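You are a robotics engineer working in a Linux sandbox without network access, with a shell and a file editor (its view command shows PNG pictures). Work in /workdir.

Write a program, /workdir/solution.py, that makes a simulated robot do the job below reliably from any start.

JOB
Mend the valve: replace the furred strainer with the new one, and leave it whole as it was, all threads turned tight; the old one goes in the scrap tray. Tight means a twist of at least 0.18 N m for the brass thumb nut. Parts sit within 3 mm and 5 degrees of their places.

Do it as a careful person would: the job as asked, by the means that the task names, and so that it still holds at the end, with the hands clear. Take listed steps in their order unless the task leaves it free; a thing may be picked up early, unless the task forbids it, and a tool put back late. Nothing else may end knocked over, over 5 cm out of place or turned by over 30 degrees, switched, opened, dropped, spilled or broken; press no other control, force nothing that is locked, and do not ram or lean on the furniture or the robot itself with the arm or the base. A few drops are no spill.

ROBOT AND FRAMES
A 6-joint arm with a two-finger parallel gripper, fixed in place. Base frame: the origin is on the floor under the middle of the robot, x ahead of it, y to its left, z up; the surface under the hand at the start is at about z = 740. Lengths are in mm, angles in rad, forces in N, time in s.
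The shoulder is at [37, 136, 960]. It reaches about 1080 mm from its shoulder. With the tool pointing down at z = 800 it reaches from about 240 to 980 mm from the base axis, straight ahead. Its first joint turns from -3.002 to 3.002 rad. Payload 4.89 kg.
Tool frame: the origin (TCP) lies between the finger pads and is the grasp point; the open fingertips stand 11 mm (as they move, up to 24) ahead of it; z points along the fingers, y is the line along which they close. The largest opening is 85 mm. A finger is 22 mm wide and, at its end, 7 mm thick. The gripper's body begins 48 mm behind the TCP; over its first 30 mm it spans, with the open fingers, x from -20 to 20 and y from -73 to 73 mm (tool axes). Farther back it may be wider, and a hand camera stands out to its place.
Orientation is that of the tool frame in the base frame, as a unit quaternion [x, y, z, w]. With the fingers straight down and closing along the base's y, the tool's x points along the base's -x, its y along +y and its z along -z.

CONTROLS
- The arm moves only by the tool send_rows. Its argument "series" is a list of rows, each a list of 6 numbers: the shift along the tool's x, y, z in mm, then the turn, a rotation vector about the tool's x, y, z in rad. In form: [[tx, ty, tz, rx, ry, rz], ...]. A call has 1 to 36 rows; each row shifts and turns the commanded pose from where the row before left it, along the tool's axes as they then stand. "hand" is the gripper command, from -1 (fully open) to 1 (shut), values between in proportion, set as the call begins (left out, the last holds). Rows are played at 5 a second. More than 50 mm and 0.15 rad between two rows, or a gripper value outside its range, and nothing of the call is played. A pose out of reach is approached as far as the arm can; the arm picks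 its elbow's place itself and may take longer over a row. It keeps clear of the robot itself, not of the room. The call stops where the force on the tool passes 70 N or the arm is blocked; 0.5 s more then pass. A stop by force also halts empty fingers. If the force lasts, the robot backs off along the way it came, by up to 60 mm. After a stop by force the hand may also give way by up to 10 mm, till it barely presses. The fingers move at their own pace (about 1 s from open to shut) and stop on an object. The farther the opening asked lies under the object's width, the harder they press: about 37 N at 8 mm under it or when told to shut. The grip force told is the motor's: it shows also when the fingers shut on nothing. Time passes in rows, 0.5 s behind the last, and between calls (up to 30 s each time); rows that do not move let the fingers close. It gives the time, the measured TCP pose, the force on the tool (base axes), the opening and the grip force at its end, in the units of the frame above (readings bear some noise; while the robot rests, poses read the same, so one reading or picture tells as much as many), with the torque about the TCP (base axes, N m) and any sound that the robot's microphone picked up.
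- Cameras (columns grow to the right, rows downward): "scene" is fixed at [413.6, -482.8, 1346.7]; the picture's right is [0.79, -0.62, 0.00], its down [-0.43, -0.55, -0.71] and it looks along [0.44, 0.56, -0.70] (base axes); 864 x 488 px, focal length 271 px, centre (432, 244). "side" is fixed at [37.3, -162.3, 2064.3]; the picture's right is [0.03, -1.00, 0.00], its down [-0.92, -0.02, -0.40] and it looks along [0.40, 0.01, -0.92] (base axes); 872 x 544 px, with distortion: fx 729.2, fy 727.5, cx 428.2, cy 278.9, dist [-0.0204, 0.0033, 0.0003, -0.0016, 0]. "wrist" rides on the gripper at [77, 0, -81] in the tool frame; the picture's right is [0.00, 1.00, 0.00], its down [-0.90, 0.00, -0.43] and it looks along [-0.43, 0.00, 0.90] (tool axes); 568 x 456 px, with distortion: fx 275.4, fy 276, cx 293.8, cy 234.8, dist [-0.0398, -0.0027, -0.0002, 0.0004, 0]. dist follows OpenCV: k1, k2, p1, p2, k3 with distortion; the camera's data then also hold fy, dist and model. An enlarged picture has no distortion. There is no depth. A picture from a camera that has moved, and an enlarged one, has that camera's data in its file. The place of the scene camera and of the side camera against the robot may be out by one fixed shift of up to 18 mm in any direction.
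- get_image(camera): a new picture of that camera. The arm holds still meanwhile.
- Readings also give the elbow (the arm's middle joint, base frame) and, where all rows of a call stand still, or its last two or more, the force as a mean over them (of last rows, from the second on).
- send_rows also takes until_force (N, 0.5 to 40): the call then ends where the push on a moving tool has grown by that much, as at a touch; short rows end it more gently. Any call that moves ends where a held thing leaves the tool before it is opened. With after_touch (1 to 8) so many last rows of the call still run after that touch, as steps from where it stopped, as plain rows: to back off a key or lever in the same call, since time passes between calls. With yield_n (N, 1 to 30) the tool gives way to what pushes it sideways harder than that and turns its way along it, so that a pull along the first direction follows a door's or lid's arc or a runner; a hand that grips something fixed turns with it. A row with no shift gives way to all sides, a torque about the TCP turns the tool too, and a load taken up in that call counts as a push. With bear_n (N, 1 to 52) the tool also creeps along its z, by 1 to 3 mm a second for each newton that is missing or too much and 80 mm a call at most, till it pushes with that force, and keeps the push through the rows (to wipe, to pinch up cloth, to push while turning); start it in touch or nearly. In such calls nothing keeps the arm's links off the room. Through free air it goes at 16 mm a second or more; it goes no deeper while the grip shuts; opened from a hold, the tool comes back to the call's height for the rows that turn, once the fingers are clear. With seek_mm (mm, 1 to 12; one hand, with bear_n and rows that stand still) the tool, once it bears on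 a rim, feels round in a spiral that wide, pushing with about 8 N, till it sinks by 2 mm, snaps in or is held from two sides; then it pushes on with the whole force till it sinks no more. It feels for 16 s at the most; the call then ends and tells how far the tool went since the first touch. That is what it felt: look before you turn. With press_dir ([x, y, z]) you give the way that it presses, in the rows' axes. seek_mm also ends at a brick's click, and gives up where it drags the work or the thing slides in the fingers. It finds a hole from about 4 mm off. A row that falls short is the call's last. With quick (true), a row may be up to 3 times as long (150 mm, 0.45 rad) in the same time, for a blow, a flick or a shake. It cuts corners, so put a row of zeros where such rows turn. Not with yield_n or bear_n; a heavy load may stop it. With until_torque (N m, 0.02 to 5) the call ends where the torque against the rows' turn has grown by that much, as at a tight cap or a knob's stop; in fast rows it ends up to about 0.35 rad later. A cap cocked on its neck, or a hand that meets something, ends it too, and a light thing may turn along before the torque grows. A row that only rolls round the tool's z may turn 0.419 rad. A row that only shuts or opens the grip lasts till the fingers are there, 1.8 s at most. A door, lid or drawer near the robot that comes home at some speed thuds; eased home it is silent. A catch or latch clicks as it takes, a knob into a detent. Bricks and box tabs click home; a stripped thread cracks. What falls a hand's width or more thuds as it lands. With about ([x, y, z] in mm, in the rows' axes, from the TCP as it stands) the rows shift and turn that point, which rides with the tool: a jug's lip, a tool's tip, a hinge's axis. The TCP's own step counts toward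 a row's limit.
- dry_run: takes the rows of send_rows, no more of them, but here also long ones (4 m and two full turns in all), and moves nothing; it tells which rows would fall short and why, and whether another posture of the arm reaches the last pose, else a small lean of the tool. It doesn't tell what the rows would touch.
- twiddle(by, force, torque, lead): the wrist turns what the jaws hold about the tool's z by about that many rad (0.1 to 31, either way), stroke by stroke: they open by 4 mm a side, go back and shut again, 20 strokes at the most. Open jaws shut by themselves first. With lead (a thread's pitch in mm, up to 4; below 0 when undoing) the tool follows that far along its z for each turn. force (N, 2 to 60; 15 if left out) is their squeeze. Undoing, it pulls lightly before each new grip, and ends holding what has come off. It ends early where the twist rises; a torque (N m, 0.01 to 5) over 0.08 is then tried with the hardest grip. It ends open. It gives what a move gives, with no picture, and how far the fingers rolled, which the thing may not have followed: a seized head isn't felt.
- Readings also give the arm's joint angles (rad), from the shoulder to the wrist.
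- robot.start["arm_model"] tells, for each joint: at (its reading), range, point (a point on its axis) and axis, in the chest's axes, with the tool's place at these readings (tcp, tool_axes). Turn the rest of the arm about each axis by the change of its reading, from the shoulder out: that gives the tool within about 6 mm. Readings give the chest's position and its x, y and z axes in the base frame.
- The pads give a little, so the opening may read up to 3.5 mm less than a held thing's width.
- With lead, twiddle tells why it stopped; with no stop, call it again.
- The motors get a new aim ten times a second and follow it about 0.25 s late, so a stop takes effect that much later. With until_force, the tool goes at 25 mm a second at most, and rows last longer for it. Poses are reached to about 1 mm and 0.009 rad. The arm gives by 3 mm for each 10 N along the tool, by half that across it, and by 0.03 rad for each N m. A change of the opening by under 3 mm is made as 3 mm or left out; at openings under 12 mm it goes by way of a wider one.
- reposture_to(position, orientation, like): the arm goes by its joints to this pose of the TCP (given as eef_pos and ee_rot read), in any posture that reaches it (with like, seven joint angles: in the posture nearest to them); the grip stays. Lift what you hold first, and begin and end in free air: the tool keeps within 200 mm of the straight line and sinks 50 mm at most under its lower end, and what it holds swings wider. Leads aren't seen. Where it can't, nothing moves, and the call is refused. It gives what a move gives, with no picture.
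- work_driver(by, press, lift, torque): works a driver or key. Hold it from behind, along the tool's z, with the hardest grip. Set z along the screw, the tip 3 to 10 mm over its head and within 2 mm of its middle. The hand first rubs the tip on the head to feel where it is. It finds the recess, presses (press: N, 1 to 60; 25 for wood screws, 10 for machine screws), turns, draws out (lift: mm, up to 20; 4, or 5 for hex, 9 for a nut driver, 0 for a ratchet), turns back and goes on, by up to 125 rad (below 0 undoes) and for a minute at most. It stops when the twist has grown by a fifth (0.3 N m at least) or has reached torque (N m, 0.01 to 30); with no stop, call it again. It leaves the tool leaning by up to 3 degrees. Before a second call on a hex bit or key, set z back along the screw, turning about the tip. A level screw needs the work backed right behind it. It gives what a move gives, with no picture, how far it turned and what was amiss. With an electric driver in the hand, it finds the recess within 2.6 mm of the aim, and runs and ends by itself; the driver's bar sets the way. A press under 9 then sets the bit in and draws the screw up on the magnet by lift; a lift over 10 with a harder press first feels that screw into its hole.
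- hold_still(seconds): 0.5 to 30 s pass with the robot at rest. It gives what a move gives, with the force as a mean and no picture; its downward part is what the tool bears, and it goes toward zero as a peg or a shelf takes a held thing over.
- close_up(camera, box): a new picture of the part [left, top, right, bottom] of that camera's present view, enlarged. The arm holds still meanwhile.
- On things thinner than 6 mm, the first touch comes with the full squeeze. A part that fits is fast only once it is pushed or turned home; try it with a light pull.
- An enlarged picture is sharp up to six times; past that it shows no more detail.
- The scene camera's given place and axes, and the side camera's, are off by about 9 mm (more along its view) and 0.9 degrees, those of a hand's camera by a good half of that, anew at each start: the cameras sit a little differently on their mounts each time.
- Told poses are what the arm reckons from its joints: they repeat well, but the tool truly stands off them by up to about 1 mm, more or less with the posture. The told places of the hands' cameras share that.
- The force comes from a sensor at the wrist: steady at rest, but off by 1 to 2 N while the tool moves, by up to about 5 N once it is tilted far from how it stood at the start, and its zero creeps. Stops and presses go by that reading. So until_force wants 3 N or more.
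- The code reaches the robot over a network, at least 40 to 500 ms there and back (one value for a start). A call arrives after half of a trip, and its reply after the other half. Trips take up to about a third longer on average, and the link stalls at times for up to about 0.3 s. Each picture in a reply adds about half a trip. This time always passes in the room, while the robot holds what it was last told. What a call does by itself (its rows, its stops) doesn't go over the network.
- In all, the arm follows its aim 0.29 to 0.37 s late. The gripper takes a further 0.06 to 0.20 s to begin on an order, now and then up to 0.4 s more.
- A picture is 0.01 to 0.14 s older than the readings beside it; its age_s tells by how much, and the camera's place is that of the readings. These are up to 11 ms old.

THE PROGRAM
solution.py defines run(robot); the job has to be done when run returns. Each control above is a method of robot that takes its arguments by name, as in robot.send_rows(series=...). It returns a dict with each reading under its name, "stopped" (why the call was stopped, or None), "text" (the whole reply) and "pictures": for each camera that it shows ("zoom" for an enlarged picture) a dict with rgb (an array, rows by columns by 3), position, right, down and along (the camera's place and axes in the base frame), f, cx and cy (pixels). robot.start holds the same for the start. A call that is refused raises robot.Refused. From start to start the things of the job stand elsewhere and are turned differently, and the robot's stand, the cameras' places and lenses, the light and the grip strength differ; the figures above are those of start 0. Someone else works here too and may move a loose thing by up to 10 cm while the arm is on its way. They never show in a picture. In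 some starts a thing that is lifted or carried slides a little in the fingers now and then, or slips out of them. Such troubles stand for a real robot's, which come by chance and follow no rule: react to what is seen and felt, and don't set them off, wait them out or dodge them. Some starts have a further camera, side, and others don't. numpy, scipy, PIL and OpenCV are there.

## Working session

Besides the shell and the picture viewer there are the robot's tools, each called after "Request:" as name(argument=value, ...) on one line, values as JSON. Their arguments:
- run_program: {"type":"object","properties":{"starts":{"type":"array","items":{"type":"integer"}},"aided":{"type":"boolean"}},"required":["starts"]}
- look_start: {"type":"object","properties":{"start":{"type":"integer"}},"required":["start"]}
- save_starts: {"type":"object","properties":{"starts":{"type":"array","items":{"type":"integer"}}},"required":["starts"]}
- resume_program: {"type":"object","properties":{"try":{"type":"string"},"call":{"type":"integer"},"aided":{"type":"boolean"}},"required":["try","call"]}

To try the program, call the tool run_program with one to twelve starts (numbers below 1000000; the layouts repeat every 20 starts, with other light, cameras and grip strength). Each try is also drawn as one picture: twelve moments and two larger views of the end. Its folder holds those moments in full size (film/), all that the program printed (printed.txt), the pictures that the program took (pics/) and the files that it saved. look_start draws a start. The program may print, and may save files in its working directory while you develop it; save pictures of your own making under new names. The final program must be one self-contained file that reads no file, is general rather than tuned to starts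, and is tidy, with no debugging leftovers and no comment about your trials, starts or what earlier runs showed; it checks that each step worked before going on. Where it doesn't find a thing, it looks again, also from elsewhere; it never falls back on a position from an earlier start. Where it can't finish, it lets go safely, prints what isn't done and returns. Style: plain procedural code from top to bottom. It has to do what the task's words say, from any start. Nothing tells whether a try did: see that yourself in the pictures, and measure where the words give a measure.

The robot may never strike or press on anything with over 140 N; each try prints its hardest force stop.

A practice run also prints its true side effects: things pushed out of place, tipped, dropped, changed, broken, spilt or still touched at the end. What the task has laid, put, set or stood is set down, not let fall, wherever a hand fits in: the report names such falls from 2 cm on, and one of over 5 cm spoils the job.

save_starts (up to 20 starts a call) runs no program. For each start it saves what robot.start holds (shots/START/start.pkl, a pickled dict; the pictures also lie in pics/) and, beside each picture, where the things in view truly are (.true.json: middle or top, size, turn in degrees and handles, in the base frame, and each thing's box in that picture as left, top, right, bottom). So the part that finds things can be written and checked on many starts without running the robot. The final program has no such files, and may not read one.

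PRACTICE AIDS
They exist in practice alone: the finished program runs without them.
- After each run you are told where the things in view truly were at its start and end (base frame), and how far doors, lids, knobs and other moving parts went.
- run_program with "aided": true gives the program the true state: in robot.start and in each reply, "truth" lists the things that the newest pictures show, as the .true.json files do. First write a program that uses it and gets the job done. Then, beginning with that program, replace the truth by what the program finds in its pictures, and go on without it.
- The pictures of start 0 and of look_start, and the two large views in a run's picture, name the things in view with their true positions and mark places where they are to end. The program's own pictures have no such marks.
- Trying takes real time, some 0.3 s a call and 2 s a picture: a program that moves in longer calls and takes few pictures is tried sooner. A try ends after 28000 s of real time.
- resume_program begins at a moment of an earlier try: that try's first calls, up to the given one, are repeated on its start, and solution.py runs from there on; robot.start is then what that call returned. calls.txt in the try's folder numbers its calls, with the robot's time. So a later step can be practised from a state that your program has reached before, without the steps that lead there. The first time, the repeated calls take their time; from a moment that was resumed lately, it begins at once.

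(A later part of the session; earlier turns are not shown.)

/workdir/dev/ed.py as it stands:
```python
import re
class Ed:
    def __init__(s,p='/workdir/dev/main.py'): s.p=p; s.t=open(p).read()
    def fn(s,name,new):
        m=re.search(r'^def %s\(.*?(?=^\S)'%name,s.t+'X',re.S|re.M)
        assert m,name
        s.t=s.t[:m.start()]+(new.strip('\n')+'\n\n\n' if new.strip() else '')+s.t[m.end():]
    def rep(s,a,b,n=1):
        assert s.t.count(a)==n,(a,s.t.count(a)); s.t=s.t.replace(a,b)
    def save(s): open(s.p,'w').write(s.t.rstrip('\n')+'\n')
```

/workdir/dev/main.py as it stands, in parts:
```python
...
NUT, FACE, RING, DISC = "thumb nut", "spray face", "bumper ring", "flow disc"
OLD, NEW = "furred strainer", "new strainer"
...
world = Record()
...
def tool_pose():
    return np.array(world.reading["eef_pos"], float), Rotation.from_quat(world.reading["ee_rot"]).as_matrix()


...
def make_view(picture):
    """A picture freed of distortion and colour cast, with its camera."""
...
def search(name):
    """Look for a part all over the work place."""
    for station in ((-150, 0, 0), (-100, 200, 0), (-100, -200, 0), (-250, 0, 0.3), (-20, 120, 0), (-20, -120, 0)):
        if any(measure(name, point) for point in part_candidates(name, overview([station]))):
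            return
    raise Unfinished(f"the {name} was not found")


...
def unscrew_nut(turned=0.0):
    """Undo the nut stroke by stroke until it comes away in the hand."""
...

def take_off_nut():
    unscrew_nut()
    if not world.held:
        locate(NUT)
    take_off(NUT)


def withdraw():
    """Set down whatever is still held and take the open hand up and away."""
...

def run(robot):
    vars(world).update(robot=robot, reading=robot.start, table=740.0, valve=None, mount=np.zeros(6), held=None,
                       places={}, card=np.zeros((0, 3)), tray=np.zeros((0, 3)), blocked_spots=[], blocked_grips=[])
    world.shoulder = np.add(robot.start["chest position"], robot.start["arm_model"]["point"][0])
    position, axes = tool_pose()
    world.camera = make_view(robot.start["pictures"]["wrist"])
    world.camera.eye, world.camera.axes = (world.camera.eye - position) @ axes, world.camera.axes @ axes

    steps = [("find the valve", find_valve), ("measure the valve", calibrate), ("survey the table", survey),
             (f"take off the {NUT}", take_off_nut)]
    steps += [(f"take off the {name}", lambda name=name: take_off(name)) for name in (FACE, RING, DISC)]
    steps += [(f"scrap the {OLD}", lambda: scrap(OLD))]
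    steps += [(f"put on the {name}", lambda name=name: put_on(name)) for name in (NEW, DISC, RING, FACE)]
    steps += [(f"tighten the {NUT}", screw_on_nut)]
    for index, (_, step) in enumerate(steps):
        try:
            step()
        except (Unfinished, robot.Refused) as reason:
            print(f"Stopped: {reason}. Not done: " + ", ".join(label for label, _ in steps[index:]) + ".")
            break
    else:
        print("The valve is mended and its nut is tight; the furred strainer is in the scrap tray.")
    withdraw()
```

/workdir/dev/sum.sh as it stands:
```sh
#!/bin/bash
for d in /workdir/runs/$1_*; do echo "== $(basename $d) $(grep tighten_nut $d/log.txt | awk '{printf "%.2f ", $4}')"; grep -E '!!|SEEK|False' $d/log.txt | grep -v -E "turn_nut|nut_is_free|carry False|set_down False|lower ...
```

Request:
run_program(starts=[367,368,369,370,371,372,373,374,375,376,377,378], aided=true)

```text
start 367: the program ran to its end; ended at 762 s after 383 calls; force stops 0; side effects: none; picture: runs/047_start367/film.png
truly, at the start (base frame, mm): new strainer middle [524.0, 68.0, 749.0], turned -110.0 degrees; blue bumper ring middle [509.0, -40.0, 858.0], turned -90.0 degrees; spray face middle [509.0, -40.0, 876.0], turned -90.0 degrees; brass thumb nut middle [509.0, -40.0, 889.0], turned -90.0 degrees; scrap tray top [505.0, -242.0, 744.0], turned -105.0 degrees; scrap tray middle [505.0, -242.0, 752.0], turned -105.0 degrees
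truly, at the end (base frame, mm): new strainer middle [509.0, -39.0, 853.0], turned -110.0 degrees; blue bumper ring middle [509.0, -41.0, 858.0], turned -111.0 degrees; spray face middle [509.0, -40.0, 876.0], turned -97.0 degrees; brass thumb nut middle [509.0, -40.0, 889.0], turned -57.0 degrees; furred strainer middle [506.0, -245.0, 753.0], turned -109.0 degrees; scrap tray top [505.0, -242.0, 744.0], turned -105.0 degrees; scrap tray middle [505.0, -242.0, 752.0], turned -105.0 degrees; leaflet middle [832.0, 0.0, 873.0], turned -79.0 degrees
The valve is mended and its nut is tight; the furred strainer is in the scrap tray.

start 368: the program ran to its end; ended at 887 s after 395 calls; force stops 0; side effects: none; picture: runs/047_start368/film.png
truly, at the start (base frame, mm): new strainer middle [692.0, 236.0, 749.0], turned 90.0 degrees; blue bumper ring middle [659.0, 110.0, 858.0], turned -90.0 degrees; spray face middle [659.0, 110.0, 876.0], turned -90.0 degrees; brass thumb nut middle [659.0, 110.0, 889.0], turned -90.0 degrees; scrap tray top [789.0, -116.0, 744.0], turned -90.0 degrees
truly, at the end (base frame, mm): new strainer middle [659.0, 109.0, 853.0], turned 90.0 degrees; blue bumper ring middle [659.0, 109.0, 858.0], turned -97.0 degrees; spray face middle [659.0, 109.0, 876.0], turned -75.0 degrees; brass thumb nut middle [659.0, 110.0, 889.0], turned -75.0 degrees; furred strainer middle [790.0, -120.0, 753.0], turned -105.0 degrees; scrap tray top [789.0, -116.0, 744.0], turned -90.0 degrees; leaflet middle [930.0, 218.0, 873.0], turned -83.0 degrees; scrap tray middle [789.0, -116.0, 752.0], turned -90.0 degrees
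The valve is mended and its nut is tight; the furred strainer is in the scrap tray.

start 369: the program ran to its end; ended at 771 s after 385 calls; force stops 0; side effects: none; picture: runs/047_start369/film.png
truly, at the start (base frame, mm): new strainer middle [720.0, 183.0, 749.0], turned 12.0 degrees; blue bumper ring middle [709.0, 60.0, 858.0], turned -90.0 degrees; spray face middle [709.0, 60.0, 876.0], turned -90.0 degrees; brass thumb nut middle [709.0, 60.0, 889.0], turned -90.0 degrees; scrap tray top [741.0, -207.0, 744.0], turned -79.0 degrees
truly, at the end (base frame, mm): new strainer middle [709.0, 60.0, 853.0], turned 12.0 degrees; blue bumper ring middle [709.0, 60.0, 858.0], turned -92.0 degrees; spray face middle [709.0, 60.0, 876.0], turned -80.0 degrees; brass thumb nut middle [709.0, 60.0, 889.0], turned -90.0 degrees; furred strainer middle [743.0, -209.0, 753.0], turned -109.0 degrees; scrap tray top [741.0, -207.0, 744.0], turned -79.0 degrees; leaflet middle [920.0, 103.0, 873.0], turned -85.0 degrees; scrap tray middle [741.0, -207.0, 752.0], turned -79.0 degrees
The valve is mended and its nut is tight; the furred strainer is in the scrap tray.

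start 370: the program ran to its end; ended at 761 s after 384 calls; force stops 0; side effects: none; picture: runs/047_start370/film.png
truly, at the start (base frame, mm): new strainer middle [699.0, -25.0, 749.0], turned 47.0 degrees; blue bumper ring middle [559.0, 10.0, 858.0], turned -90.0 degrees; spray face middle [559.0, 10.0, 876.0], turned -90.0 degrees; brass thumb nut middle [559.0, 10.0, 889.0], turned -90.0 degrees; scrap tray top [639.0, -163.0, 744.0], turned -80.0 degrees; blue wash jet middle [554.0, -605.0, 757.0], turned -90.0 degrees; blue wash jet middle [604.0, -605.0, 757.0], turned -90.0 degrees
truly, at the end (base frame, mm): new strainer middle [559.0, 10.0, 853.0], turned 48.0 degrees; blue bumper ring middle [559.0, 9.0, 858.0], turned -111.0 degrees; spray face middle [559.0, 9.0, 876.0], turned -81.0 degrees; brass thumb nut middle [559.0, 10.0, 889.0], turned -30.0 degrees; furred strainer middle [640.0, -164.0, 753.0], turned -103.0 degrees; scrap tray top [639.0, -163.0, 744.0], turned -80.0 degrees; scrap tray middle [639.0, -163.0, 752.0], turned -80.0 degrees; leaflet middle [887.0, -67.0, 873.0], turned -102.0 degrees
The valve is mended and its nut is tight; the furred strainer is in the scrap tray.

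start 371: the program ran to its end; ended at 692 s after 383 calls; force stops 0; side effects: none; picture: runs/047_start371/film.png
truly, at the start (base frame, mm): new strainer middle [555.0, 261.0, 749.0], turned 134.0 degrees; blue bumper ring middle [609.0, 60.0, 858.0], turned -90.0 degrees; spray face middle [609.0, 60.0, 876.0], turned -90.0 degrees; brass thumb nut middle [609.0, 60.0, 889.0], turned -90.0 degrees; scrap tray top [668.0, -115.0, 744.0], turned -97.0 degrees
truly, at the end (base frame, mm): new strainer middle [609.0, 60.0, 853.0], turned 134.0 degrees; blue bumper ring middle [608.0, 60.0, 858.0], turned -71.0 degrees; spray face middle [609.0, 60.0, 876.0], turned -93.0 degrees; brass thumb nut middle [609.0, 60.0, 889.0], turned -44.0 degrees; furred strainer middle [668.0, -117.0, 753.0], turned -104.0 degrees; scrap tray top [668.0, -115.0, 744.0], turned -97.0 degrees; scrap tray middle [668.0, -115.0, 752.0], turned -97.0 degrees; leaflet middle [955.0, 59.0, 873.0], turned -97.0 degrees
The valve is mended and its nut is tight; the furred strainer is in the scrap tray.

start 372: the program ran to its end; ended at 730 s after 401 calls; force stops 0; side effects: none; picture: runs/047_start372/film.png
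truly, at the start (base frame, mm): new strainer middle [699.0, 250.0, 749.0], turned -18.0 degrees; blue bumper ring middle [609.0, 60.0, 858.0], turned -90.0 degrees; spray face middle [609.0, 60.0, 876.0], turned -90.0 degrees; brass thumb nut middle [609.0, 60.0, 889.0], turned -90.0 degrees; scrap tray top [499.0, -135.0, 744.0], turned -120.0 degrees; scrap tray middle [499.0, -135.0, 752.0], turned -120.0 degrees
truly, at the end (base frame, mm): new strainer middle [609.0, 61.0, 853.0], turned -18.0 degrees; blue bumper ring middle [608.0, 61.0, 858.0], turned -87.0 degrees; spray face middle [609.0, 61.0, 876.0], turned -96.0 degrees; brass thumb nut middle [609.0, 60.0, 889.0], turned -28.0 degrees; furred strainer middle [500.0, -136.0, 753.0], turned -68.0 degrees; scrap tray top [499.0, -135.0, 744.0], turned -120.0 degrees; leaflet middle [885.0, 147.0, 873.0], turned -101.0 degrees; scrap tray middle [499.0, -135.0, 752.0], turned -120.0 degrees
The valve is mended and its nut is tight; the furred strainer is in the scrap tray.

start 373: the program ran to its end; ended at 812 s after 405 calls; force stops 0; side effects: none; picture: runs/047_start373/film.png
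truly, at the start (base frame, mm): new strainer middle [510.0, -156.0, 749.0], turned -54.0 degrees; blue bumper ring middle [559.0, -40.0, 858.0], turned -90.0 degrees; spray face middle [559.0, -40.0, 876.0], turned -90.0 degrees; brass thumb nut middle [559.0, -40.0, 889.0], turned -90.0 degrees; scrap tray top [579.0, -269.0, 744.0], turned -95.0 degrees; scrap tray middle [579.0, -269.0, 752.0], turned -95.0 degrees
truly, at the end (base frame, mm): new strainer middle [559.0, -40.0, 853.0], turned -54.0 degrees; blue bumper ring middle [559.0, -41.0, 858.0], turned -74.0 degrees; spray face middle [559.0, -40.0, 876.0], turned -70.0 degrees; brass thumb nut middle [559.0, -40.0, 889.0], turned 31.0 degrees; furred strainer middle [581.0, -271.0, 753.0], turned -115.0 degrees; scrap tray top [579.0, -269.0, 744.0], turned -95.0 degrees; leaflet middle [793.0, -32.0, 873.0], turned -88.0 degrees; scrap tray middle [579.0, -269.0, 752.0], turned -95.0 degrees
The valve is mended and its nut is tight; the furred strainer is in the scrap tray.

start 374: the program ran to its end; ended at 780 s after 381 calls; force stops 0; side effects: none; picture: runs/047_start374/film.png
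truly, at the start (base frame, mm): new strainer middle [697.0, 123.0, 749.0], turned -34.0 degrees; blue bumper ring middle [659.0, 10.0, 858.0], turned -90.0 degrees; spray face middle [659.0, 10.0, 876.0], turned -90.0 degrees; brass thumb nut middle [659.0, 10.0, 889.0], turned -90.0 degrees; scrap tray top [733.0, -158.0, 744.0], turned -68.0 degrees; scrap tray middle [733.0, -158.0, 752.0], turned -68.0 degrees
truly, at the end (base frame, mm): new strainer middle [659.0, 10.0, 853.0], turned -35.0 degrees; blue bumper ring middle [660.0, 10.0, 858.0], turned -82.0 degrees; spray face middle [659.0, 11.0, 876.0], turned -108.0 degrees; brass thumb nut middle [659.0, 10.0, 889.0], turned -37.0 degrees; furred strainer middle [735.0, -161.0, 753.0], turned -100.0 degrees; scrap tray top [733.0, -158.0, 744.0], turned -68.0 degrees; scrap tray middle [733.0, -158.0, 752.0], turned -68.0 degrees; leaflet middle [992.0, 23.0, 873.0], turned -97.0 degrees
The valve is mended and its nut is tight; the furred strainer is in the scrap tray.

start 375: the program ran to its end; ended at 719 s after 383 calls; force stops 0; side effects: none; picture: runs/047_start375/film.png
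truly, at the start (base frame, mm): new strainer middle [394.0, 36.0, 749.0], turned 45.0 degrees; blue bumper ring middle [509.0, 60.0, 858.0], turned -90.0 degrees; spray face middle [509.0, 60.0, 876.0], turned -90.0 degrees; brass thumb nut middle [509.0, 60.0, 889.0], turned -90.0 degrees; scrap tray top [522.0, -124.0, 744.0], turned -92.0 degrees; scrap tray middle [522.0, -124.0, 752.0], turned -92.0 degrees; leaflet middle [764.0, 132.0, 873.0], turned -104.0 degrees
truly, at the end (base frame, mm): new strainer middle [509.0, 60.0, 853.0], turned 46.0 degrees; blue bumper ring middle [508.0, 61.0, 858.0], turned -78.0 degrees; spray face middle [509.0, 61.0, 876.0], turned -112.0 degrees; brass thumb nut middle [509.0, 60.0, 889.0], turned -17.0 degrees; furred strainer middle [523.0, -124.0, 753.0], turned -108.0 degrees; scrap tray top [522.0, -124.0, 744.0], turned -92.0 degrees; leaflet middle [764.0, 132.0, 873.0], turned -104.0 degrees; scrap tray middle [522.0, -124.0, 752.0], turned -92.0 degrees
The valve is mended and its nut is tight; the furred strainer is in the scrap tray.

start 376: the program ran to its end; ended at 701 s after 387 calls; force stops 0; side effects: none; picture: runs/047_start376/film.png
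truly, at the start (base frame, mm): new strainer middle [559.0, 55.0, 749.0], turned -116.0 degrees; blue bumper ring middle [659.0, 10.0, 858.0], turned -90.0 degrees; spray face middle [659.0, 10.0, 876.0], turned -90.0 degrees; brass thumb nut middle [659.0, 10.0, 889.0], turned -90.0 degrees; scrap tray top [625.0, -224.0, 744.0], turned -92.0 degrees; scrap tray middle [625.0, -224.0, 752.0], turned -92.0 degrees
truly, at the end (base frame, mm): new strainer middle [659.0, 10.0, 853.0], turned -116.0 degrees; blue bumper ring middle [659.0, 10.0, 858.0], turned -82.0 degrees; spray face middle [658.0, 10.0, 876.0], turned -98.0 degrees; brass thumb nut middle [659.0, 10.0, 888.0], turned -51.0 degrees; furred strainer middle [626.0, -226.0, 753.0], turned -109.0 degrees; scrap tray top [625.0, -224.0, 744.0], turned -92.0 degrees; scrap tray middle [625.0, -224.0, 752.0], turned -92.0 degrees; leaflet middle [964.0, 123.0, 873.0], turned -71.0 degrees
The valve is mended and its nut is tight; the furred strainer is in the scrap tray.

start 377: the program ran to its end; ended at 728 s after 402 calls; force stops 0; side effects: none; picture: runs/047_start377/film.png
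truly, at the start (base frame, mm): new strainer middle [630.0, 137.0, 749.0], turned -46.0 degrees; blue bumper ring middle [659.0, 10.0, 858.0], turned -90.0 degrees; spray face middle [659.0, 10.0, 876.0], turned -90.0 degrees; brass thumb nut middle [659.0, 10.0, 889.0], turned -90.0 degrees; scrap tray top [542.0, -230.0, 744.0], turned -121.0 degrees; leaflet middle [905.0, 68.0, 873.0], turned -82.0 degrees
truly, at the end (base frame, mm): new strainer middle [659.0, 10.0, 853.0], turned -46.0 degrees; blue bumper ring middle [660.0, 10.0, 858.0], turned -69.0 degrees; spray face middle [658.0, 10.0, 876.0], turned -94.0 degrees; brass thumb nut middle [659.0, 10.0, 889.0], turned -58.0 degrees; furred strainer middle [543.0, -232.0, 753.0], turned -69.0 degrees; scrap tray top [542.0, -230.0, 744.0], turned -121.0 degrees; leaflet middle [905.0, 68.0, 873.0], turned -82.0 degrees; scrap tray middle [542.0, -230.0, 752.0], turned -121.0 degrees
The valve is mended and its nut is tight; the furred strainer is in the scrap tray.

start 378: the program ran to its end; ended at 700 s after 381 calls; force stops 0; side effects: none; picture: runs/047_start378/film.png
truly, at the start (base frame, mm): new strainer middle [507.0, 188.0, 749.0], turned 65.0 degrees; blue bumper ring middle [609.0, 60.0, 858.0], turned -90.0 degrees; spray face middle [609.0, 60.0, 876.0], turned -90.0 degrees; brass thumb nut middle [609.0, 60.0, 889.0], turned -90.0 degrees; scrap tray top [559.0, -128.0, 744.0], turned -80.0 degrees; scrap tray middle [559.0, -128.0, 752.0], turned -80.0 degrees; leaflet middle [828.0, 125.0, 873.0], turned -95.0 degrees
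truly, at the end (base frame, mm): new strainer middle [609.0, 60.0, 853.0], turned 65.0 degrees; blue bumper ring middle [609.0, 60.0, 858.0], turned -111.0 degrees; spray face middle [609.0, 61.0, 876.0], turned -93.0 degrees; brass thumb nut middle [609.0, 60.0, 889.0], turned -30.0 degrees; furred strainer middle [562.0, -129.0, 753.0], turned -108.0 degrees; scrap tray top [559.0, -128.0, 744.0], turned -80.0 degrees; leaflet middle [828.0, 125.0, 873.0], turned -95.0 degrees; scrap tray middle [559.0, -128.0, 752.0], turned -80.0 degrees
The valve is mended and its nut is tight; the furred strainer is in the scrap tray.
```

```bash
cd /workdir && bash dev/sum.sh 047 | cut -c1-130 | head -60
```

```text
== 047_start367 0.30 
== 047_start368 0.28 
[218 t=479] pick flow disc False None 48.3 0.1 truth [444, 148, 745] tilt 1 
== 047_start369 0.32 
== 047_start370 0.29 
== 047_start371 0.32 
== 047_start372 0.28 
[223 t=394]    !!  row 12: DROP thud [650.1, 94.8, 918.9] [0.2, 0.1, -0.2] 26.4
== 047_start373 0.30 
[116 t=214]    !!  row 10: DROP thud [560.4, 43.5, 856.6] [0.3, -0.1, 0.6] 17.2
[146 t=275]    !!  row 22: DROP None [419.5, -240.3, 788.2] [-0.2, 0.3, 0.5] 49.3
== 047_start374 0.29 
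== 047_start375 0.33 
== 047_start376 0.39 
== 047_start377 0.33 
[243 t=434] pick bumper ring False None 71.2 0.0 truth [604, 205, 754] tilt 0 
== 047_start378 0.30 
```

```bash
cd /workdir && for n in "spray face" "flow disc" "bumper ring" "new strainer"; do echo "== $n"; grep -H -E "hover $n .*tilt 1(79|80)" runs/0[34]*/log.txt | cut -c1-140 | tail -3; echo "  ends flipped:" $(grep -l -E "lower_onto_stud $n True.*tilt 1(7|8)[0-9]" runs/0[34]*/log.txt | wc -l) of $(grep -l -E "lower_onto_stud $n True" runs/0[34]*/log.txt | wc -l); done
```

```text
== spray face
runs/036_start256/log.txt:[431 t=838] fit_pose    hover spray face [0.08 0.27 0.  ] 0.05 truth [796.0, -108.0, 745.0] tilt 180 cpu=0.0
runs/036_start256/log.txt:[431 t=838] fit_pose    hover spray face [-0.22  0.47  0.  ] 0.09 truth [796.0, -108.0, 745.0] tilt 180 cpu=0.0
runs/036_start256/log.txt:[431 t=838] fit_pose    hover spray face [76.53 48.97  0.  ] 19.27 truth [796.0, -108.0, 745.0] tilt 180 cpu=0.0
  ends flipped: 1 of 92
== flow disc
runs/036_start262/log.txt:[355 t=691] fit_pose    hover flow disc [0.58 0.36 0.  ] 0.15 truth [591.0, 196.0, 745.0] tilt 180 cpu=0.0
runs/045_start351/log.txt:[347 t=580] fit_pose    hover flow disc [0.02 0.04 0.  ] 0.12 truth [499.0, 79.0, 744.0] tilt 180 cpu=0.0
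runs/045_start351/log.txt:[359 t=601] fit_pose    hover flow disc [ 0.6  -0.54  0.  ] 0.17 truth [609.0, 60.0, 866.0] tilt 180 cpu=0.0
  ends flipped: 3 of 92
== bumper ring
runs/039_start301/log.txt:[305 t=531] fit_pose    hover bumper ring [-0.02 -0.25  0.  ] 0.08 truth [557.0, -214.0, 754.0] tilt 180 cpu=0.0
runs/039_start301/log.txt:[316 t=556] fit_pose    hover bumper ring [-0.57 -1.44  0.  ] 0.08 truth [559.0, 108.0, 858.0] tilt 180 cpu=0.0
  ends flipped: 1 of 92
== new strainer
runs/045_start351/log.txt:[316 t=530] fit_pose    hover new strainer [-1.88  0.68  0.  ] 1.23 truth [609.0, 60.0, 853.0] tilt 180 cpu=0.0
runs/045_start351/log.txt:[316 t=530] fit_pose    hover new strainer [-2.03  0.76  0.  ] 1.14 truth [609.0, 60.0, 853.0] tilt 180 cpu=0.0
runs/045_start351/log.txt:[316 t=530] fit_pose    hover new strainer [13.54 -7.06  0.  ] 12.84 truth [609.0, 60.0, 853.0] tilt 180 cpu=0.0
  ends flipped: 3 of 105
```

```bash
cd /workdir && cat > /tmp/p.py <<'EOF'
import re,glob,json,os,cv2,numpy as np
def pic(run,name,tilt):
    # k-th picture-taking call -> file; match by truth json
    for f in sorted(glob.glob(f'runs/{run}/pics/*_zoom.json')):
        pass
want=[('036_start256','spray face'),('045_start351','flow disc'),('039_start301','bumper ring'),('045_start351','new strainer')]
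tiles=[]
for run,name in want:
    calls=[l.split() for l in open(f'runs/{run}/calls.txt') if l.strip() and l.split()[0].isdigit()]
    zooms=[int(c[0]) for c in calls if c[-1]=='close_up']
    files=sorted(glob.glob(f'runs/{run}/pics/*_zoom.png'))
    log=open(f'runs/{run}/log.txt').read().split('\n')
    flipped=[int(re.match(r'\[(\d+)',l).group(1)) for l in log if f'hover {name}' in l and re.search(r'7[45]\d\.0\] tilt 1(79|80)',l)]
    normal=[int(re.match(r'\[(\d+)',l).group(1)) for r2 in ['047_start367'] for l in open(f'runs/{r2}/log.txt') if f'hover {name}' in l and re.search(r'7[45]\d\.0\] tilt [01] ',l)]
    c2=[l.split() for l in open('runs/047_start367/calls.txt') if l.strip() and l.split()[0].isdigit()]
    z2=[int(c[0]) for c in c2 if c[-1]=='close_up']; f2=sorted(glob.glob('runs/047_start367/pics/*_zoom.png'))
    print(run,name,flipped,normal,len(zooms),len(files))
    a=cv2.imread(f2[z2.index(normal[0])]); b=cv2.imread(files[zooms.index(flipped[0])]) if flipped else a*0
    tiles.append(np.vstack([cv2.resize(x,(400,320)) for x in (a,b)]))
cv2.imwrite('v/m.jpg',np.hstack(tiles))
EOF
python3 /tmp/p.py
```

```text
036_start256 spray face [431, 431, 431] [262, 262] 60 60
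045_start351 flow disc [347] [218] 58 58
039_start301 bumper ring [305] [240] 49 49
045_start351 new strainer [304] [196] 58 58
```

View /workdir/v/m.jpg

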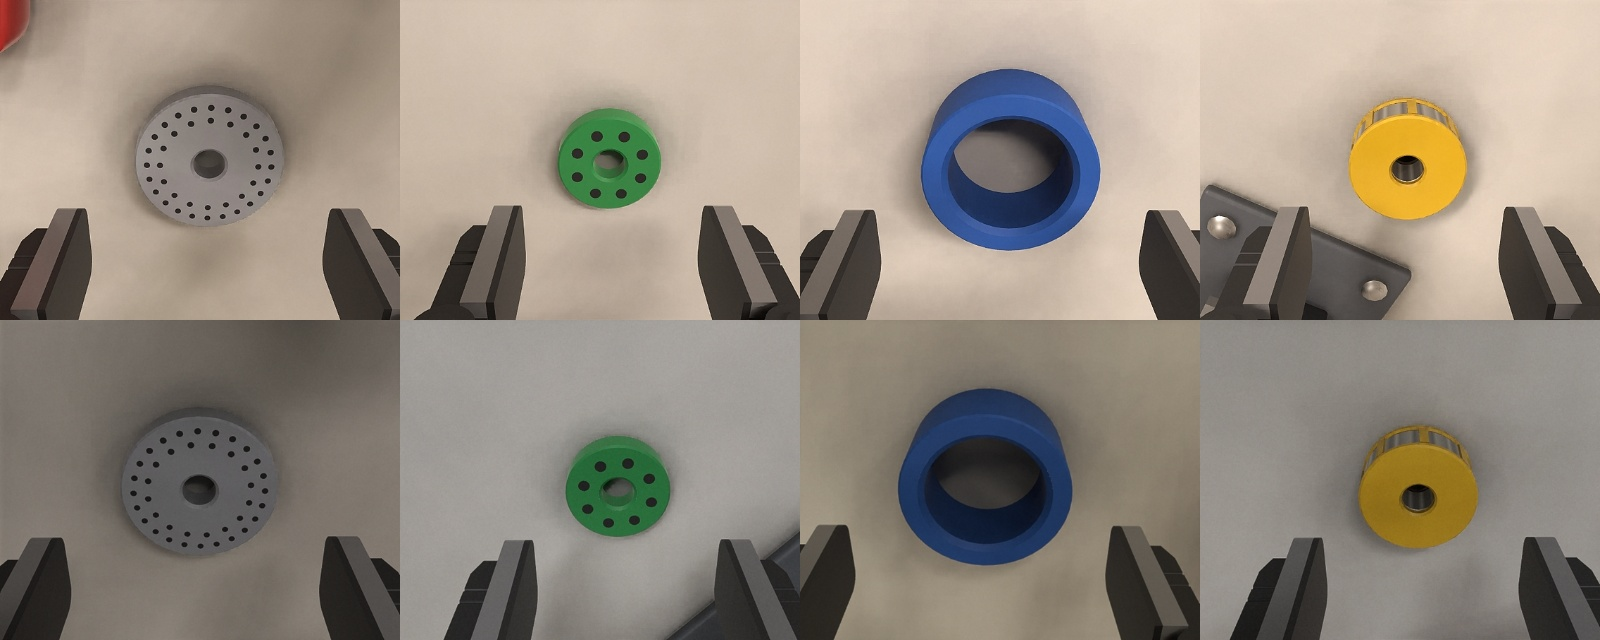

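```bash
cd /workdir && cat > /tmp/e1.py <<'EOF'
import sys; sys.path.insert(0,'dev')
from ed import Ed
e=Ed()
e.fn('run','''def run(robot):
    vars(world).update(robot=robot, reading=robot.start, table=740.0, valve=None, mount=np.zeros(6), held=None,
                       places={}, card=np.zeros((0, 3)), tray=np.zeros((0, 3)), blocked_spots=[], blocked_grips=[])
    world.shoulder = np.add(robot.start["chest position"], robot.start["arm_model"]["point"][0])
    position, axes = tool_pose()
    world.camera = make_view(robot.start["pictures"]["wrist"])
    world.camera.eye, world.camera.axes = (world.camera.eye - position) @ axes, world.camera.axes @ axes

    steps = [("find the valve", find_valve),
             ("measure the valve", calibrate),
             ("survey the table", survey),
             (f"take off the {NUT}", take_off_nut),
             (f"take off the {FACE}", take_off, FACE),
             (f"take off the {RING}", take_off, RING),
             (f"take off the {DISC}", take_off, DISC),
             (f"scrap the {OLD}", scrap, OLD),
             (f"put on the {NEW}", put_on, NEW),
             (f"put on the {DISC}", put_on, DISC),
             (f"put on the {RING}", put_on, RING),
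             (f"put on the {FACE}", put_on, FACE),
             (f"tighten the {NUT}", screw_on_nut)]
    try:
        while steps:
            _, action, *part = steps[0]
            action(*part)
            del steps[0]
        print("The valve is mended and its nut is tight; the furred strainer is in the scrap tray.")
    except (Unfinished, ValueError, robot.Refused) as reason:
        print(f"Stopped: {reason}. Not done: " + ", ".join(step[0] for step in steps) + ".")
    withdraw()
''')
e.rep('''def take_off_nut():
    unscrew_nut()''','''def take_off_nut():
    """Undo the nut and bring it to stand on the table."""
    unscrew_nut()''')
e.save()
EOF
python3 /tmp/e1.py; awk 'length>120' dev/main.py; python3 -m pyflakes dev/main.py 2>&1 | head; python3 - <<'EOF'
import ast,re
src=open('/workdir/dev/main.py').read()
t=ast.parse(src)
names=[n.name for n in t.body if isinstance(n,(ast.FunctionDef,ast.ClassDef))]+[x.id for n in t.body if isinstance(n,ast.Assign) for tg in n.targets for x in ast.walk(tg) if isinstance(x,ast.Name)]
print('unused:',[n for n in names if len(re.findall(r'\b'+n+r'\b',src))<2])
print(re.findall(r'(?i)truth|debug|trial|start \d|open\(|print\(',src))
EOF
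cp dev/main.py solution.py; sed -n 38,66p solution.py; sed -n 125,165p solution.py
```

```text
python3.13: No module named pyflakes
unused: ['run']
['print(', 'print(']
    OLD: Record(width=40, height=18, seat=104, hold=5, colour=BROWN, rims=[(20, 9), (20, -9)]),
    NEW: Record(width=40, height=18, seat=104, hold=5, colour=YELLOW, rims=[(20, 9), (20, -9)]),
}
EDGE_LOSS = 0.4                 # rounded edges make an outline this much smaller than its part
NOZZLE_RADII = (17.0, 21.5)     # the two circles of nozzles in the spray face
FACE_TOP, STUD_TOP, NUT_TOP = 141, 153.5, 156
THREAD_TURN, PITCH = 40.0, 1.0  # the nut's travel on the stud, as an angle, and its lead
TIGHT, TIGHT_AIM = 0.21, 0.28   # twist in N m: the least accepted (0.18 and a margin) and the aim
TRAY_WIDTH, TRAY_CORNER, TRAY_FLOOR, TRAY_RIM = 120, 11, 4, 20
CARD_WIDTH, CARD_HEIGHT = 420, 270

# The hand as boxes in the tool frame: x from, x to, half width in y, z from, z to.
HAND_BOXES = [(-20, 20, 76, -100, -22), (-39, 39, 39, -184, -100), (-55, -30, 16, -125, -84),
              (38, 100, 16, -132, -85)]
# The arm's links, from the TCP back; the crank is the one that sets the wrist off to the left of the forearm.
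HAND, WRIST, CRANK, FOREARM, UPPER_ARM = 242, 100, 134, 392, 425
LINK_RADIUS, LINK_CAP = 58, 20  # the room kept round the links, and how far their housings reach past the joints
MAX_YAW, MAX_TILT = 2.8, 0.8
REACH = 920                     # how far from the base the upright hand gets at the height of travel
TRAVEL, ABOVE_CARD, OVERVIEW = 210, 330, 370  # heights of the TCP over the table
HOVER = 45                      # the hand stops this far short of a grip for a last look
MARGIN = 12                     # the least gap to things that the hand passes
MAPPED = 440                    # the table is surveyed this far from the valve
JAW_SLACK = 12
TRIES = 12

BASE = np.zeros(3)
UP = np.array([0.0, 0.0, 1.0])
STILL = [0, 0, 0, 0, 0, 0]
def obstacles(skip):
    """Points on everything known, but for the part named."""
    parts = [rim_points(name, *place) for name, place in world.places.items() if name != skip]
    return np.vstack([fixtures(), *parts, world.tray + 4 * UP, world.tray - 8 * UP])


def segment_gap(points, start, end):
    """How closely the straight line from one place to another passes the points."""
    line = end - start
    share = np.clip((points - start) @ line / (line @ line), 0, 1)
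    return np.linalg.norm(points - start - share[:, None] * line, axis=1).min(initial=1000)


def arm_gap(points, position, axes):
    """The least distance between the points and the wrist or forearm, for a pose of the hand with the elbow up."""
    forward = axes[:, 2]
    last = position - HAND * forward
    x, y, _ = last - world.shoulder
    left = heading(np.arctan2(y, x) + np.arccos(CRANK / max(np.hypot(x, y), CRANK)))
    back = np.cross(left, forward) / np.linalg.norm(np.cross(left, forward))
    middle = last + WRIST * back
    first = middle - CRANK * left
    line = first - world.shoulder
    span = np.linalg.norm(line)
    bend = np.arccos(min((UPPER_ARM ** 2 + span ** 2 - FOREARM ** 2) / (2 * UPPER_ARM * span), 1))
    elbow = world.shoulder + UPPER_ARM / span * (np.cos(bend) * line + np.sin(bend) * np.cross(line, left))
    links = [(last + 40 * forward, last - LINK_CAP * forward), (last, middle + LINK_CAP * back),
             (middle, first - LINK_CAP * left), (first, elbow)]
    return min(segment_gap(points, *link) for link in links) - LINK_RADIUS


def clearance(points, position, axes, opening):
    """The least distance between the points and the hand or arm in this pose; below zero where they overlap."""
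    x, y, z = ((points - position) @ axes).T
    fingers = [(-11, 11, opening / 2 + 8, 5, 24), (-13, 13, opening / 2 + 14, -22, 5)]
    gaps = [arm_gap(points, position, axes)]
    for x0, x1, half, z0, z1 in HAND_BOXES + fingers:
        outside = np.array([np.maximum(x0 - x, x - x1), abs(y) - half, np.maximum(z0 - z, z - z1)])
        inside = np.minimum(outside.max(axis=0), 0)
        gaps.append(np.min(np.linalg.norm(np.maximum(outside, 0), axis=0) + inside, initial=1000))
    return min(gaps)
```

Request:
run_program(starts=[1000,1001,1002,1003,1004,1005,1006,1007,1008,1009])

```text
start 1000: the program ran to its end; ended at 714 s after 385 calls; force stops 0; side effects: none; picture: runs/048_start1000/film.png
truly, at the start (base frame, mm): new strainer middle [416.0, 70.0, 749.0], turned 71.0 degrees; blue bumper ring middle [509.0, -90.0, 858.0], turned -90.0 degrees; spray face middle [509.0, -90.0, 876.0], turned -90.0 degrees; brass thumb nut middle [509.0, -90.0, 889.0], turned -90.0 degrees; scrap tray top [488.0, -362.0, 744.0], turned -65.0 degrees
truly, at the end (base frame, mm): new strainer middle [509.0, -90.0, 853.0], turned 71.0 degrees; blue bumper ring middle [509.0, -90.0, 858.0], turned -100.0 degrees; spray face middle [508.0, -90.0, 876.0], turned -72.0 degrees; brass thumb nut middle [509.0, -90.0, 888.0], turned -51.0 degrees; furred strainer middle [488.0, -363.0, 753.0], turned -68.0 degrees; scrap tray top [488.0, -362.0, 744.0], turned -65.0 degrees; scrap tray middle [488.0, -362.0, 752.0], turned -65.0 degrees; leaflet middle [864.0, -134.0, 873.0], turned -110.0 degrees
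The valve is mended and its nut is tight; the furred strainer is in the scrap tray.

start 1001: the program ran to its end; ended at 679 s after 382 calls; force stops 0; side effects: none; picture: runs/048_start1001/film.png
truly, at the start (base frame, mm): new strainer middle [456.0, 163.0, 749.0], turned -52.0 degrees; blue bumper ring middle [559.0, 110.0, 858.0], turned -90.0 degrees; spray face middle [559.0, 110.0, 876.0], turned -90.0 degrees; brass thumb nut middle [559.0, 110.0, 889.0], turned -90.0 degrees; scrap tray top [694.0, -104.0, 744.0], turned -125.0 degrees
truly, at the end (base frame, mm): new strainer middle [559.0, 109.0, 853.0], turned -52.0 degrees; blue bumper ring middle [559.0, 110.0, 858.0], turned -107.0 degrees; spray face middle [558.0, 110.0, 876.0], turned -77.0 degrees; brass thumb nut middle [559.0, 110.0, 889.0], turned 26.0 degrees; furred strainer middle [696.0, -105.0, 753.0], turned -106.0 degrees; scrap tray top [694.0, -104.0, 744.0], turned -125.0 degrees; scrap tray middle [694.0, -104.0, 752.0], turned -125.0 degrees
The valve is mended and its nut is tight; the furred strainer is in the scrap tray.

start 1002: the program ran to its end; ended at 829 s after 381 calls; force stops 0; side effects: none; picture: runs/048_start1002/film.png
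truly, at the start (base frame, mm): new strainer middle [854.0, 79.0, 749.0], turned -37.0 degrees; blue bumper ring middle [709.0, 60.0, 858.0], turned -90.0 degrees; spray face middle [709.0, 60.0, 876.0], turned -90.0 degrees; brass thumb nut middle [709.0, 60.0, 889.0], turned -90.0 degrees; scrap tray top [617.0, -201.0, 744.0], turned -74.0 degrees; scrap tray middle [617.0, -201.0, 752.0], turned -74.0 degrees
truly, at the end (base frame, mm): new strainer middle [709.0, 61.0, 853.0], turned -38.0 degrees; blue bumper ring middle [709.0, 61.0, 858.0], turned -78.0 degrees; spray face middle [709.0, 61.0, 876.0], turned -103.0 degrees; brass thumb nut middle [709.0, 60.0, 889.0], turned -34.0 degrees; furred strainer middle [620.0, -202.0, 753.0], turned -67.0 degrees; scrap tray top [617.0, -201.0, 744.0], turned -74.0 degrees; leaflet middle [1024.0, 151.0, 873.0], turned -89.0 degrees; scrap tray middle [617.0, -201.0, 752.0], turned -74.0 degrees
The valve is mended and its nut is tight; the furred strainer is in the scrap tray.

start 1003: the program ran to its end; ended at 755 s after 383 calls; force stops 0; side effects: none; picture: runs/048_start1003/film.png
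truly, at the start (base frame, mm): new strainer middle [537.0, -734.0, 749.0], turned 3.0 degrees; blue bumper ring middle [560.0, -659.0, 858.0], turned -180.0 degrees; spray face middle [560.0, -659.0, 876.0], turned -180.0 degrees; brass thumb nut middle [560.0, -659.0, 889.0], turned -180.0 degrees; scrap tray top [258.0, -696.0, 744.0], turned 162.0 degrees
truly, at the end (base frame, mm): new strainer middle [560.0, -660.0, 853.0], turned 2.0 degrees; blue bumper ring middle [560.0, -659.0, 858.0], turned 180.0 degrees; spray face middle [560.0, -659.0, 876.0], turned 169.0 degrees; brass thumb nut middle [560.0, -659.0, 889.0], turned -134.0 degrees; furred strainer middle [258.0, -697.0, 753.0], turned 158.0 degrees; scrap tray top [258.0, -696.0, 744.0], turned 162.0 degrees; leaflet middle [563.0, -875.0, 873.0], turned 180.0 degrees; scrap tray middle [258.0, -696.0, 752.0], turned 162.0 degrees
The valve is mended and its nut is tight; the furred strainer is in the scrap tray.

start 1004: the program ran to its end; ended at 799 s after 397 calls; force stops 0; side effects: none; picture: runs/048_start1004/film.png
truly, at the start (base frame, mm): new strainer middle [688.0, 110.0, 749.0], turned -171.0 degrees; blue bumper ring middle [659.0, -40.0, 858.0], turned -90.0 degrees; spray face middle [659.0, -40.0, 876.0], turned -90.0 degrees; brass thumb nut middle [659.0, -40.0, 889.0], turned -90.0 degrees; scrap tray top [685.0, -222.0, 744.0], turned -111.0 degrees
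truly, at the end (base frame, mm): new strainer middle [659.0, -39.0, 853.0], turned -171.0 degrees; blue bumper ring middle [660.0, -40.0, 858.0], turned -108.0 degrees; spray face middle [659.0, -40.0, 876.0], turned -81.0 degrees; brass thumb nut middle [659.0, -40.0, 889.0], turned -41.0 degrees; furred strainer middle [686.0, -222.0, 753.0], turned -104.0 degrees; scrap tray top [685.0, -222.0, 744.0], turned -111.0 degrees; scrap tray middle [685.0, -222.0, 752.0], turned -111.0 degrees; leaflet middle [914.0, -172.0, 873.0], turned -101.0 degrees
The valve is mended and its nut is tight; the furred strainer is in the scrap tray.

start 1005: the program ran to its end; ended at 718 s after 403 calls; force stops 0; side effects: none; picture: runs/048_start1005/film.png
truly, at the start (base frame, mm): new strainer middle [568.0, 179.0, 749.0], turned 135.0 degrees; blue bumper ring middle [659.0, 10.0, 858.0], turned -90.0 degrees; spray face middle [659.0, 10.0, 876.0], turned -90.0 degrees; brass thumb nut middle [659.0, 10.0, 889.0], turned -90.0 degrees; scrap tray top [667.0, -193.0, 744.0], turned -61.0 degrees
truly, at the end (base frame, mm): new strainer middle [660.0, 10.0, 853.0], turned 135.0 degrees; blue bumper ring middle [660.0, 10.0, 858.0], turned -82.0 degrees; spray face middle [659.0, 11.0, 876.0], turned -93.0 degrees; brass thumb nut middle [659.0, 10.0, 889.0], turned -42.0 degrees; furred strainer middle [668.0, -194.0, 753.0], turned -106.0 degrees; scrap tray top [667.0, -193.0, 744.0], turned -61.0 degrees; scrap tray middle [667.0, -193.0, 752.0], turned -61.0 degrees; leaflet middle [953.0, 118.0, 873.0], turned -102.0 degrees
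The valve is mended and its nut is tight; the furred strainer is in the scrap tray.

start 1006: the program ran to its end; ended at 709 s after 377 calls; force stops 0; side effects: none; picture: runs/048_start1006/film.png
truly, at the start (base frame, mm): new strainer middle [627.0, -135.0, 749.0], turned 71.0 degrees; blue bumper ring middle [509.0, 10.0, 858.0], turned -90.0 degrees; spray face middle [509.0, 10.0, 876.0], turned -90.0 degrees; brass thumb nut middle [509.0, 10.0, 889.0], turned -90.0 degrees; scrap tray top [476.0, -264.0, 744.0], turned -103.0 degrees
truly, at the end (base frame, mm): new strainer middle [508.0, 10.0, 853.0], turned 72.0 degrees; blue bumper ring middle [508.0, 11.0, 858.0], turned -106.0 degrees; spray face middle [509.0, 11.0, 876.0], turned -76.0 degrees; brass thumb nut middle [509.0, 10.0, 889.0], turned 31.0 degrees; furred strainer middle [475.0, -266.0, 753.0], turned -75.0 degrees; scrap tray top [476.0, -264.0, 744.0], turned -103.0 degrees; leaflet middle [824.0, 10.0, 873.0], turned -98.0 degrees; scrap tray middle [476.0, -264.0, 752.0], turned -103.0 degrees
The valve is mended and its nut is tight; the furred strainer is in the scrap tray.

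start 1007: the program ran to its end; ended at 759 s after 387 calls; force stops 0; side effects: none; picture: runs/048_start1007/film.png
truly, at the start (base frame, mm): new strainer middle [524.0, 68.0, 749.0], turned -111.0 degrees; blue bumper ring middle [509.0, -40.0, 858.0], turned -90.0 degrees; spray face middle [509.0, -40.0, 876.0], turned -90.0 degrees; brass thumb nut middle [509.0, -40.0, 889.0], turned -90.0 degrees; scrap tray top [505.0, -242.0, 744.0], turned -105.0 degrees
truly, at the end (base frame, mm): new strainer middle [509.0, -40.0, 853.0], turned -110.0 degrees; blue bumper ring middle [509.0, -39.0, 858.0], turned -112.0 degrees; spray face middle [510.0, -40.0, 876.0], turned -52.0 degrees; brass thumb nut middle [509.0, -40.0, 889.0], turned -37.0 degrees; furred strainer middle [505.0, -243.0, 753.0], turned -123.0 degrees; scrap tray top [505.0, -242.0, 744.0], turned -105.0 degrees; scrap tray middle [505.0, -242.0, 752.0], turned -105.0 degrees; leaflet middle [832.0, -1.0, 873.0], turned -79.0 degrees
The valve is mended and its nut is tight; the furred strainer is in the scrap tray.

start 1008: the program ran to its end; ended at 725 s after 407 calls; force stops 0; side effects: none; picture: runs/048_start1008/film.png
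truly, at the start (base frame, mm): new strainer middle [692.0, 236.0, 749.0], turned 90.0 degrees; blue bumper ring middle [659.0, 110.0, 858.0], turned -90.0 degrees; spray face middle [659.0, 110.0, 876.0], turned -90.0 degrees; brass thumb nut middle [659.0, 110.0, 889.0], turned -90.0 degrees; scrap tray top [789.0, -116.0, 744.0], turned -90.0 degrees
truly, at the end (base frame, mm): new strainer middle [659.0, 110.0, 853.0], turned 98.0 degrees; blue bumper ring middle [659.0, 110.0, 858.0], turned -96.0 degrees; spray face middle [659.0, 110.0, 876.0], turned -76.0 degrees; brass thumb nut middle [659.0, 110.0, 889.0], turned -65.0 degrees; furred strainer middle [790.0, -119.0, 753.0], turned -106.0 degrees; scrap tray top [789.0, -116.0, 744.0], turned -90.0 degrees; leaflet middle [929.0, 218.0, 873.0], turned -83.0 degrees; scrap tray middle [789.0, -116.0, 752.0], turned -90.0 degrees
The valve is mended and its nut is tight; the furred strainer is in the scrap tray.

start 1009: the program ran to its end; ended at 751 s after 383 calls; force stops 0; side effects: none; picture: runs/048_start1009/film.png
truly, at the start (base frame, mm): new strainer middle [720.0, 183.0, 749.0], turned 12.0 degrees; blue bumper ring middle [709.0, 60.0, 858.0], turned -90.0 degrees; spray face middle [709.0, 60.0, 876.0], turned -90.0 degrees; brass thumb nut middle [709.0, 60.0, 889.0], turned -90.0 degrees; scrap tray top [741.0, -207.0, 744.0], turned -79.0 degrees
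truly, at the end (base frame, mm): new strainer middle [709.0, 61.0, 853.0], turned 12.0 degrees; blue bumper ring middle [710.0, 61.0, 858.0], turned -91.0 degrees; spray face middle [709.0, 61.0, 876.0], turned -78.0 degrees; brass thumb nut middle [709.0, 60.0, 889.0], turned -96.0 degrees; furred strainer middle [743.0, -208.0, 753.0], turned -109.0 degrees; scrap tray top [741.0, -207.0, 744.0], turned -79.0 degrees; leaflet middle [920.0, 103.0, 873.0], turned -85.0 degrees; scrap tray middle [741.0, -207.0, 752.0], turned -79.0 degrees
The valve is mended and its nut is tight; the furred strainer is in the scrap tray.
```

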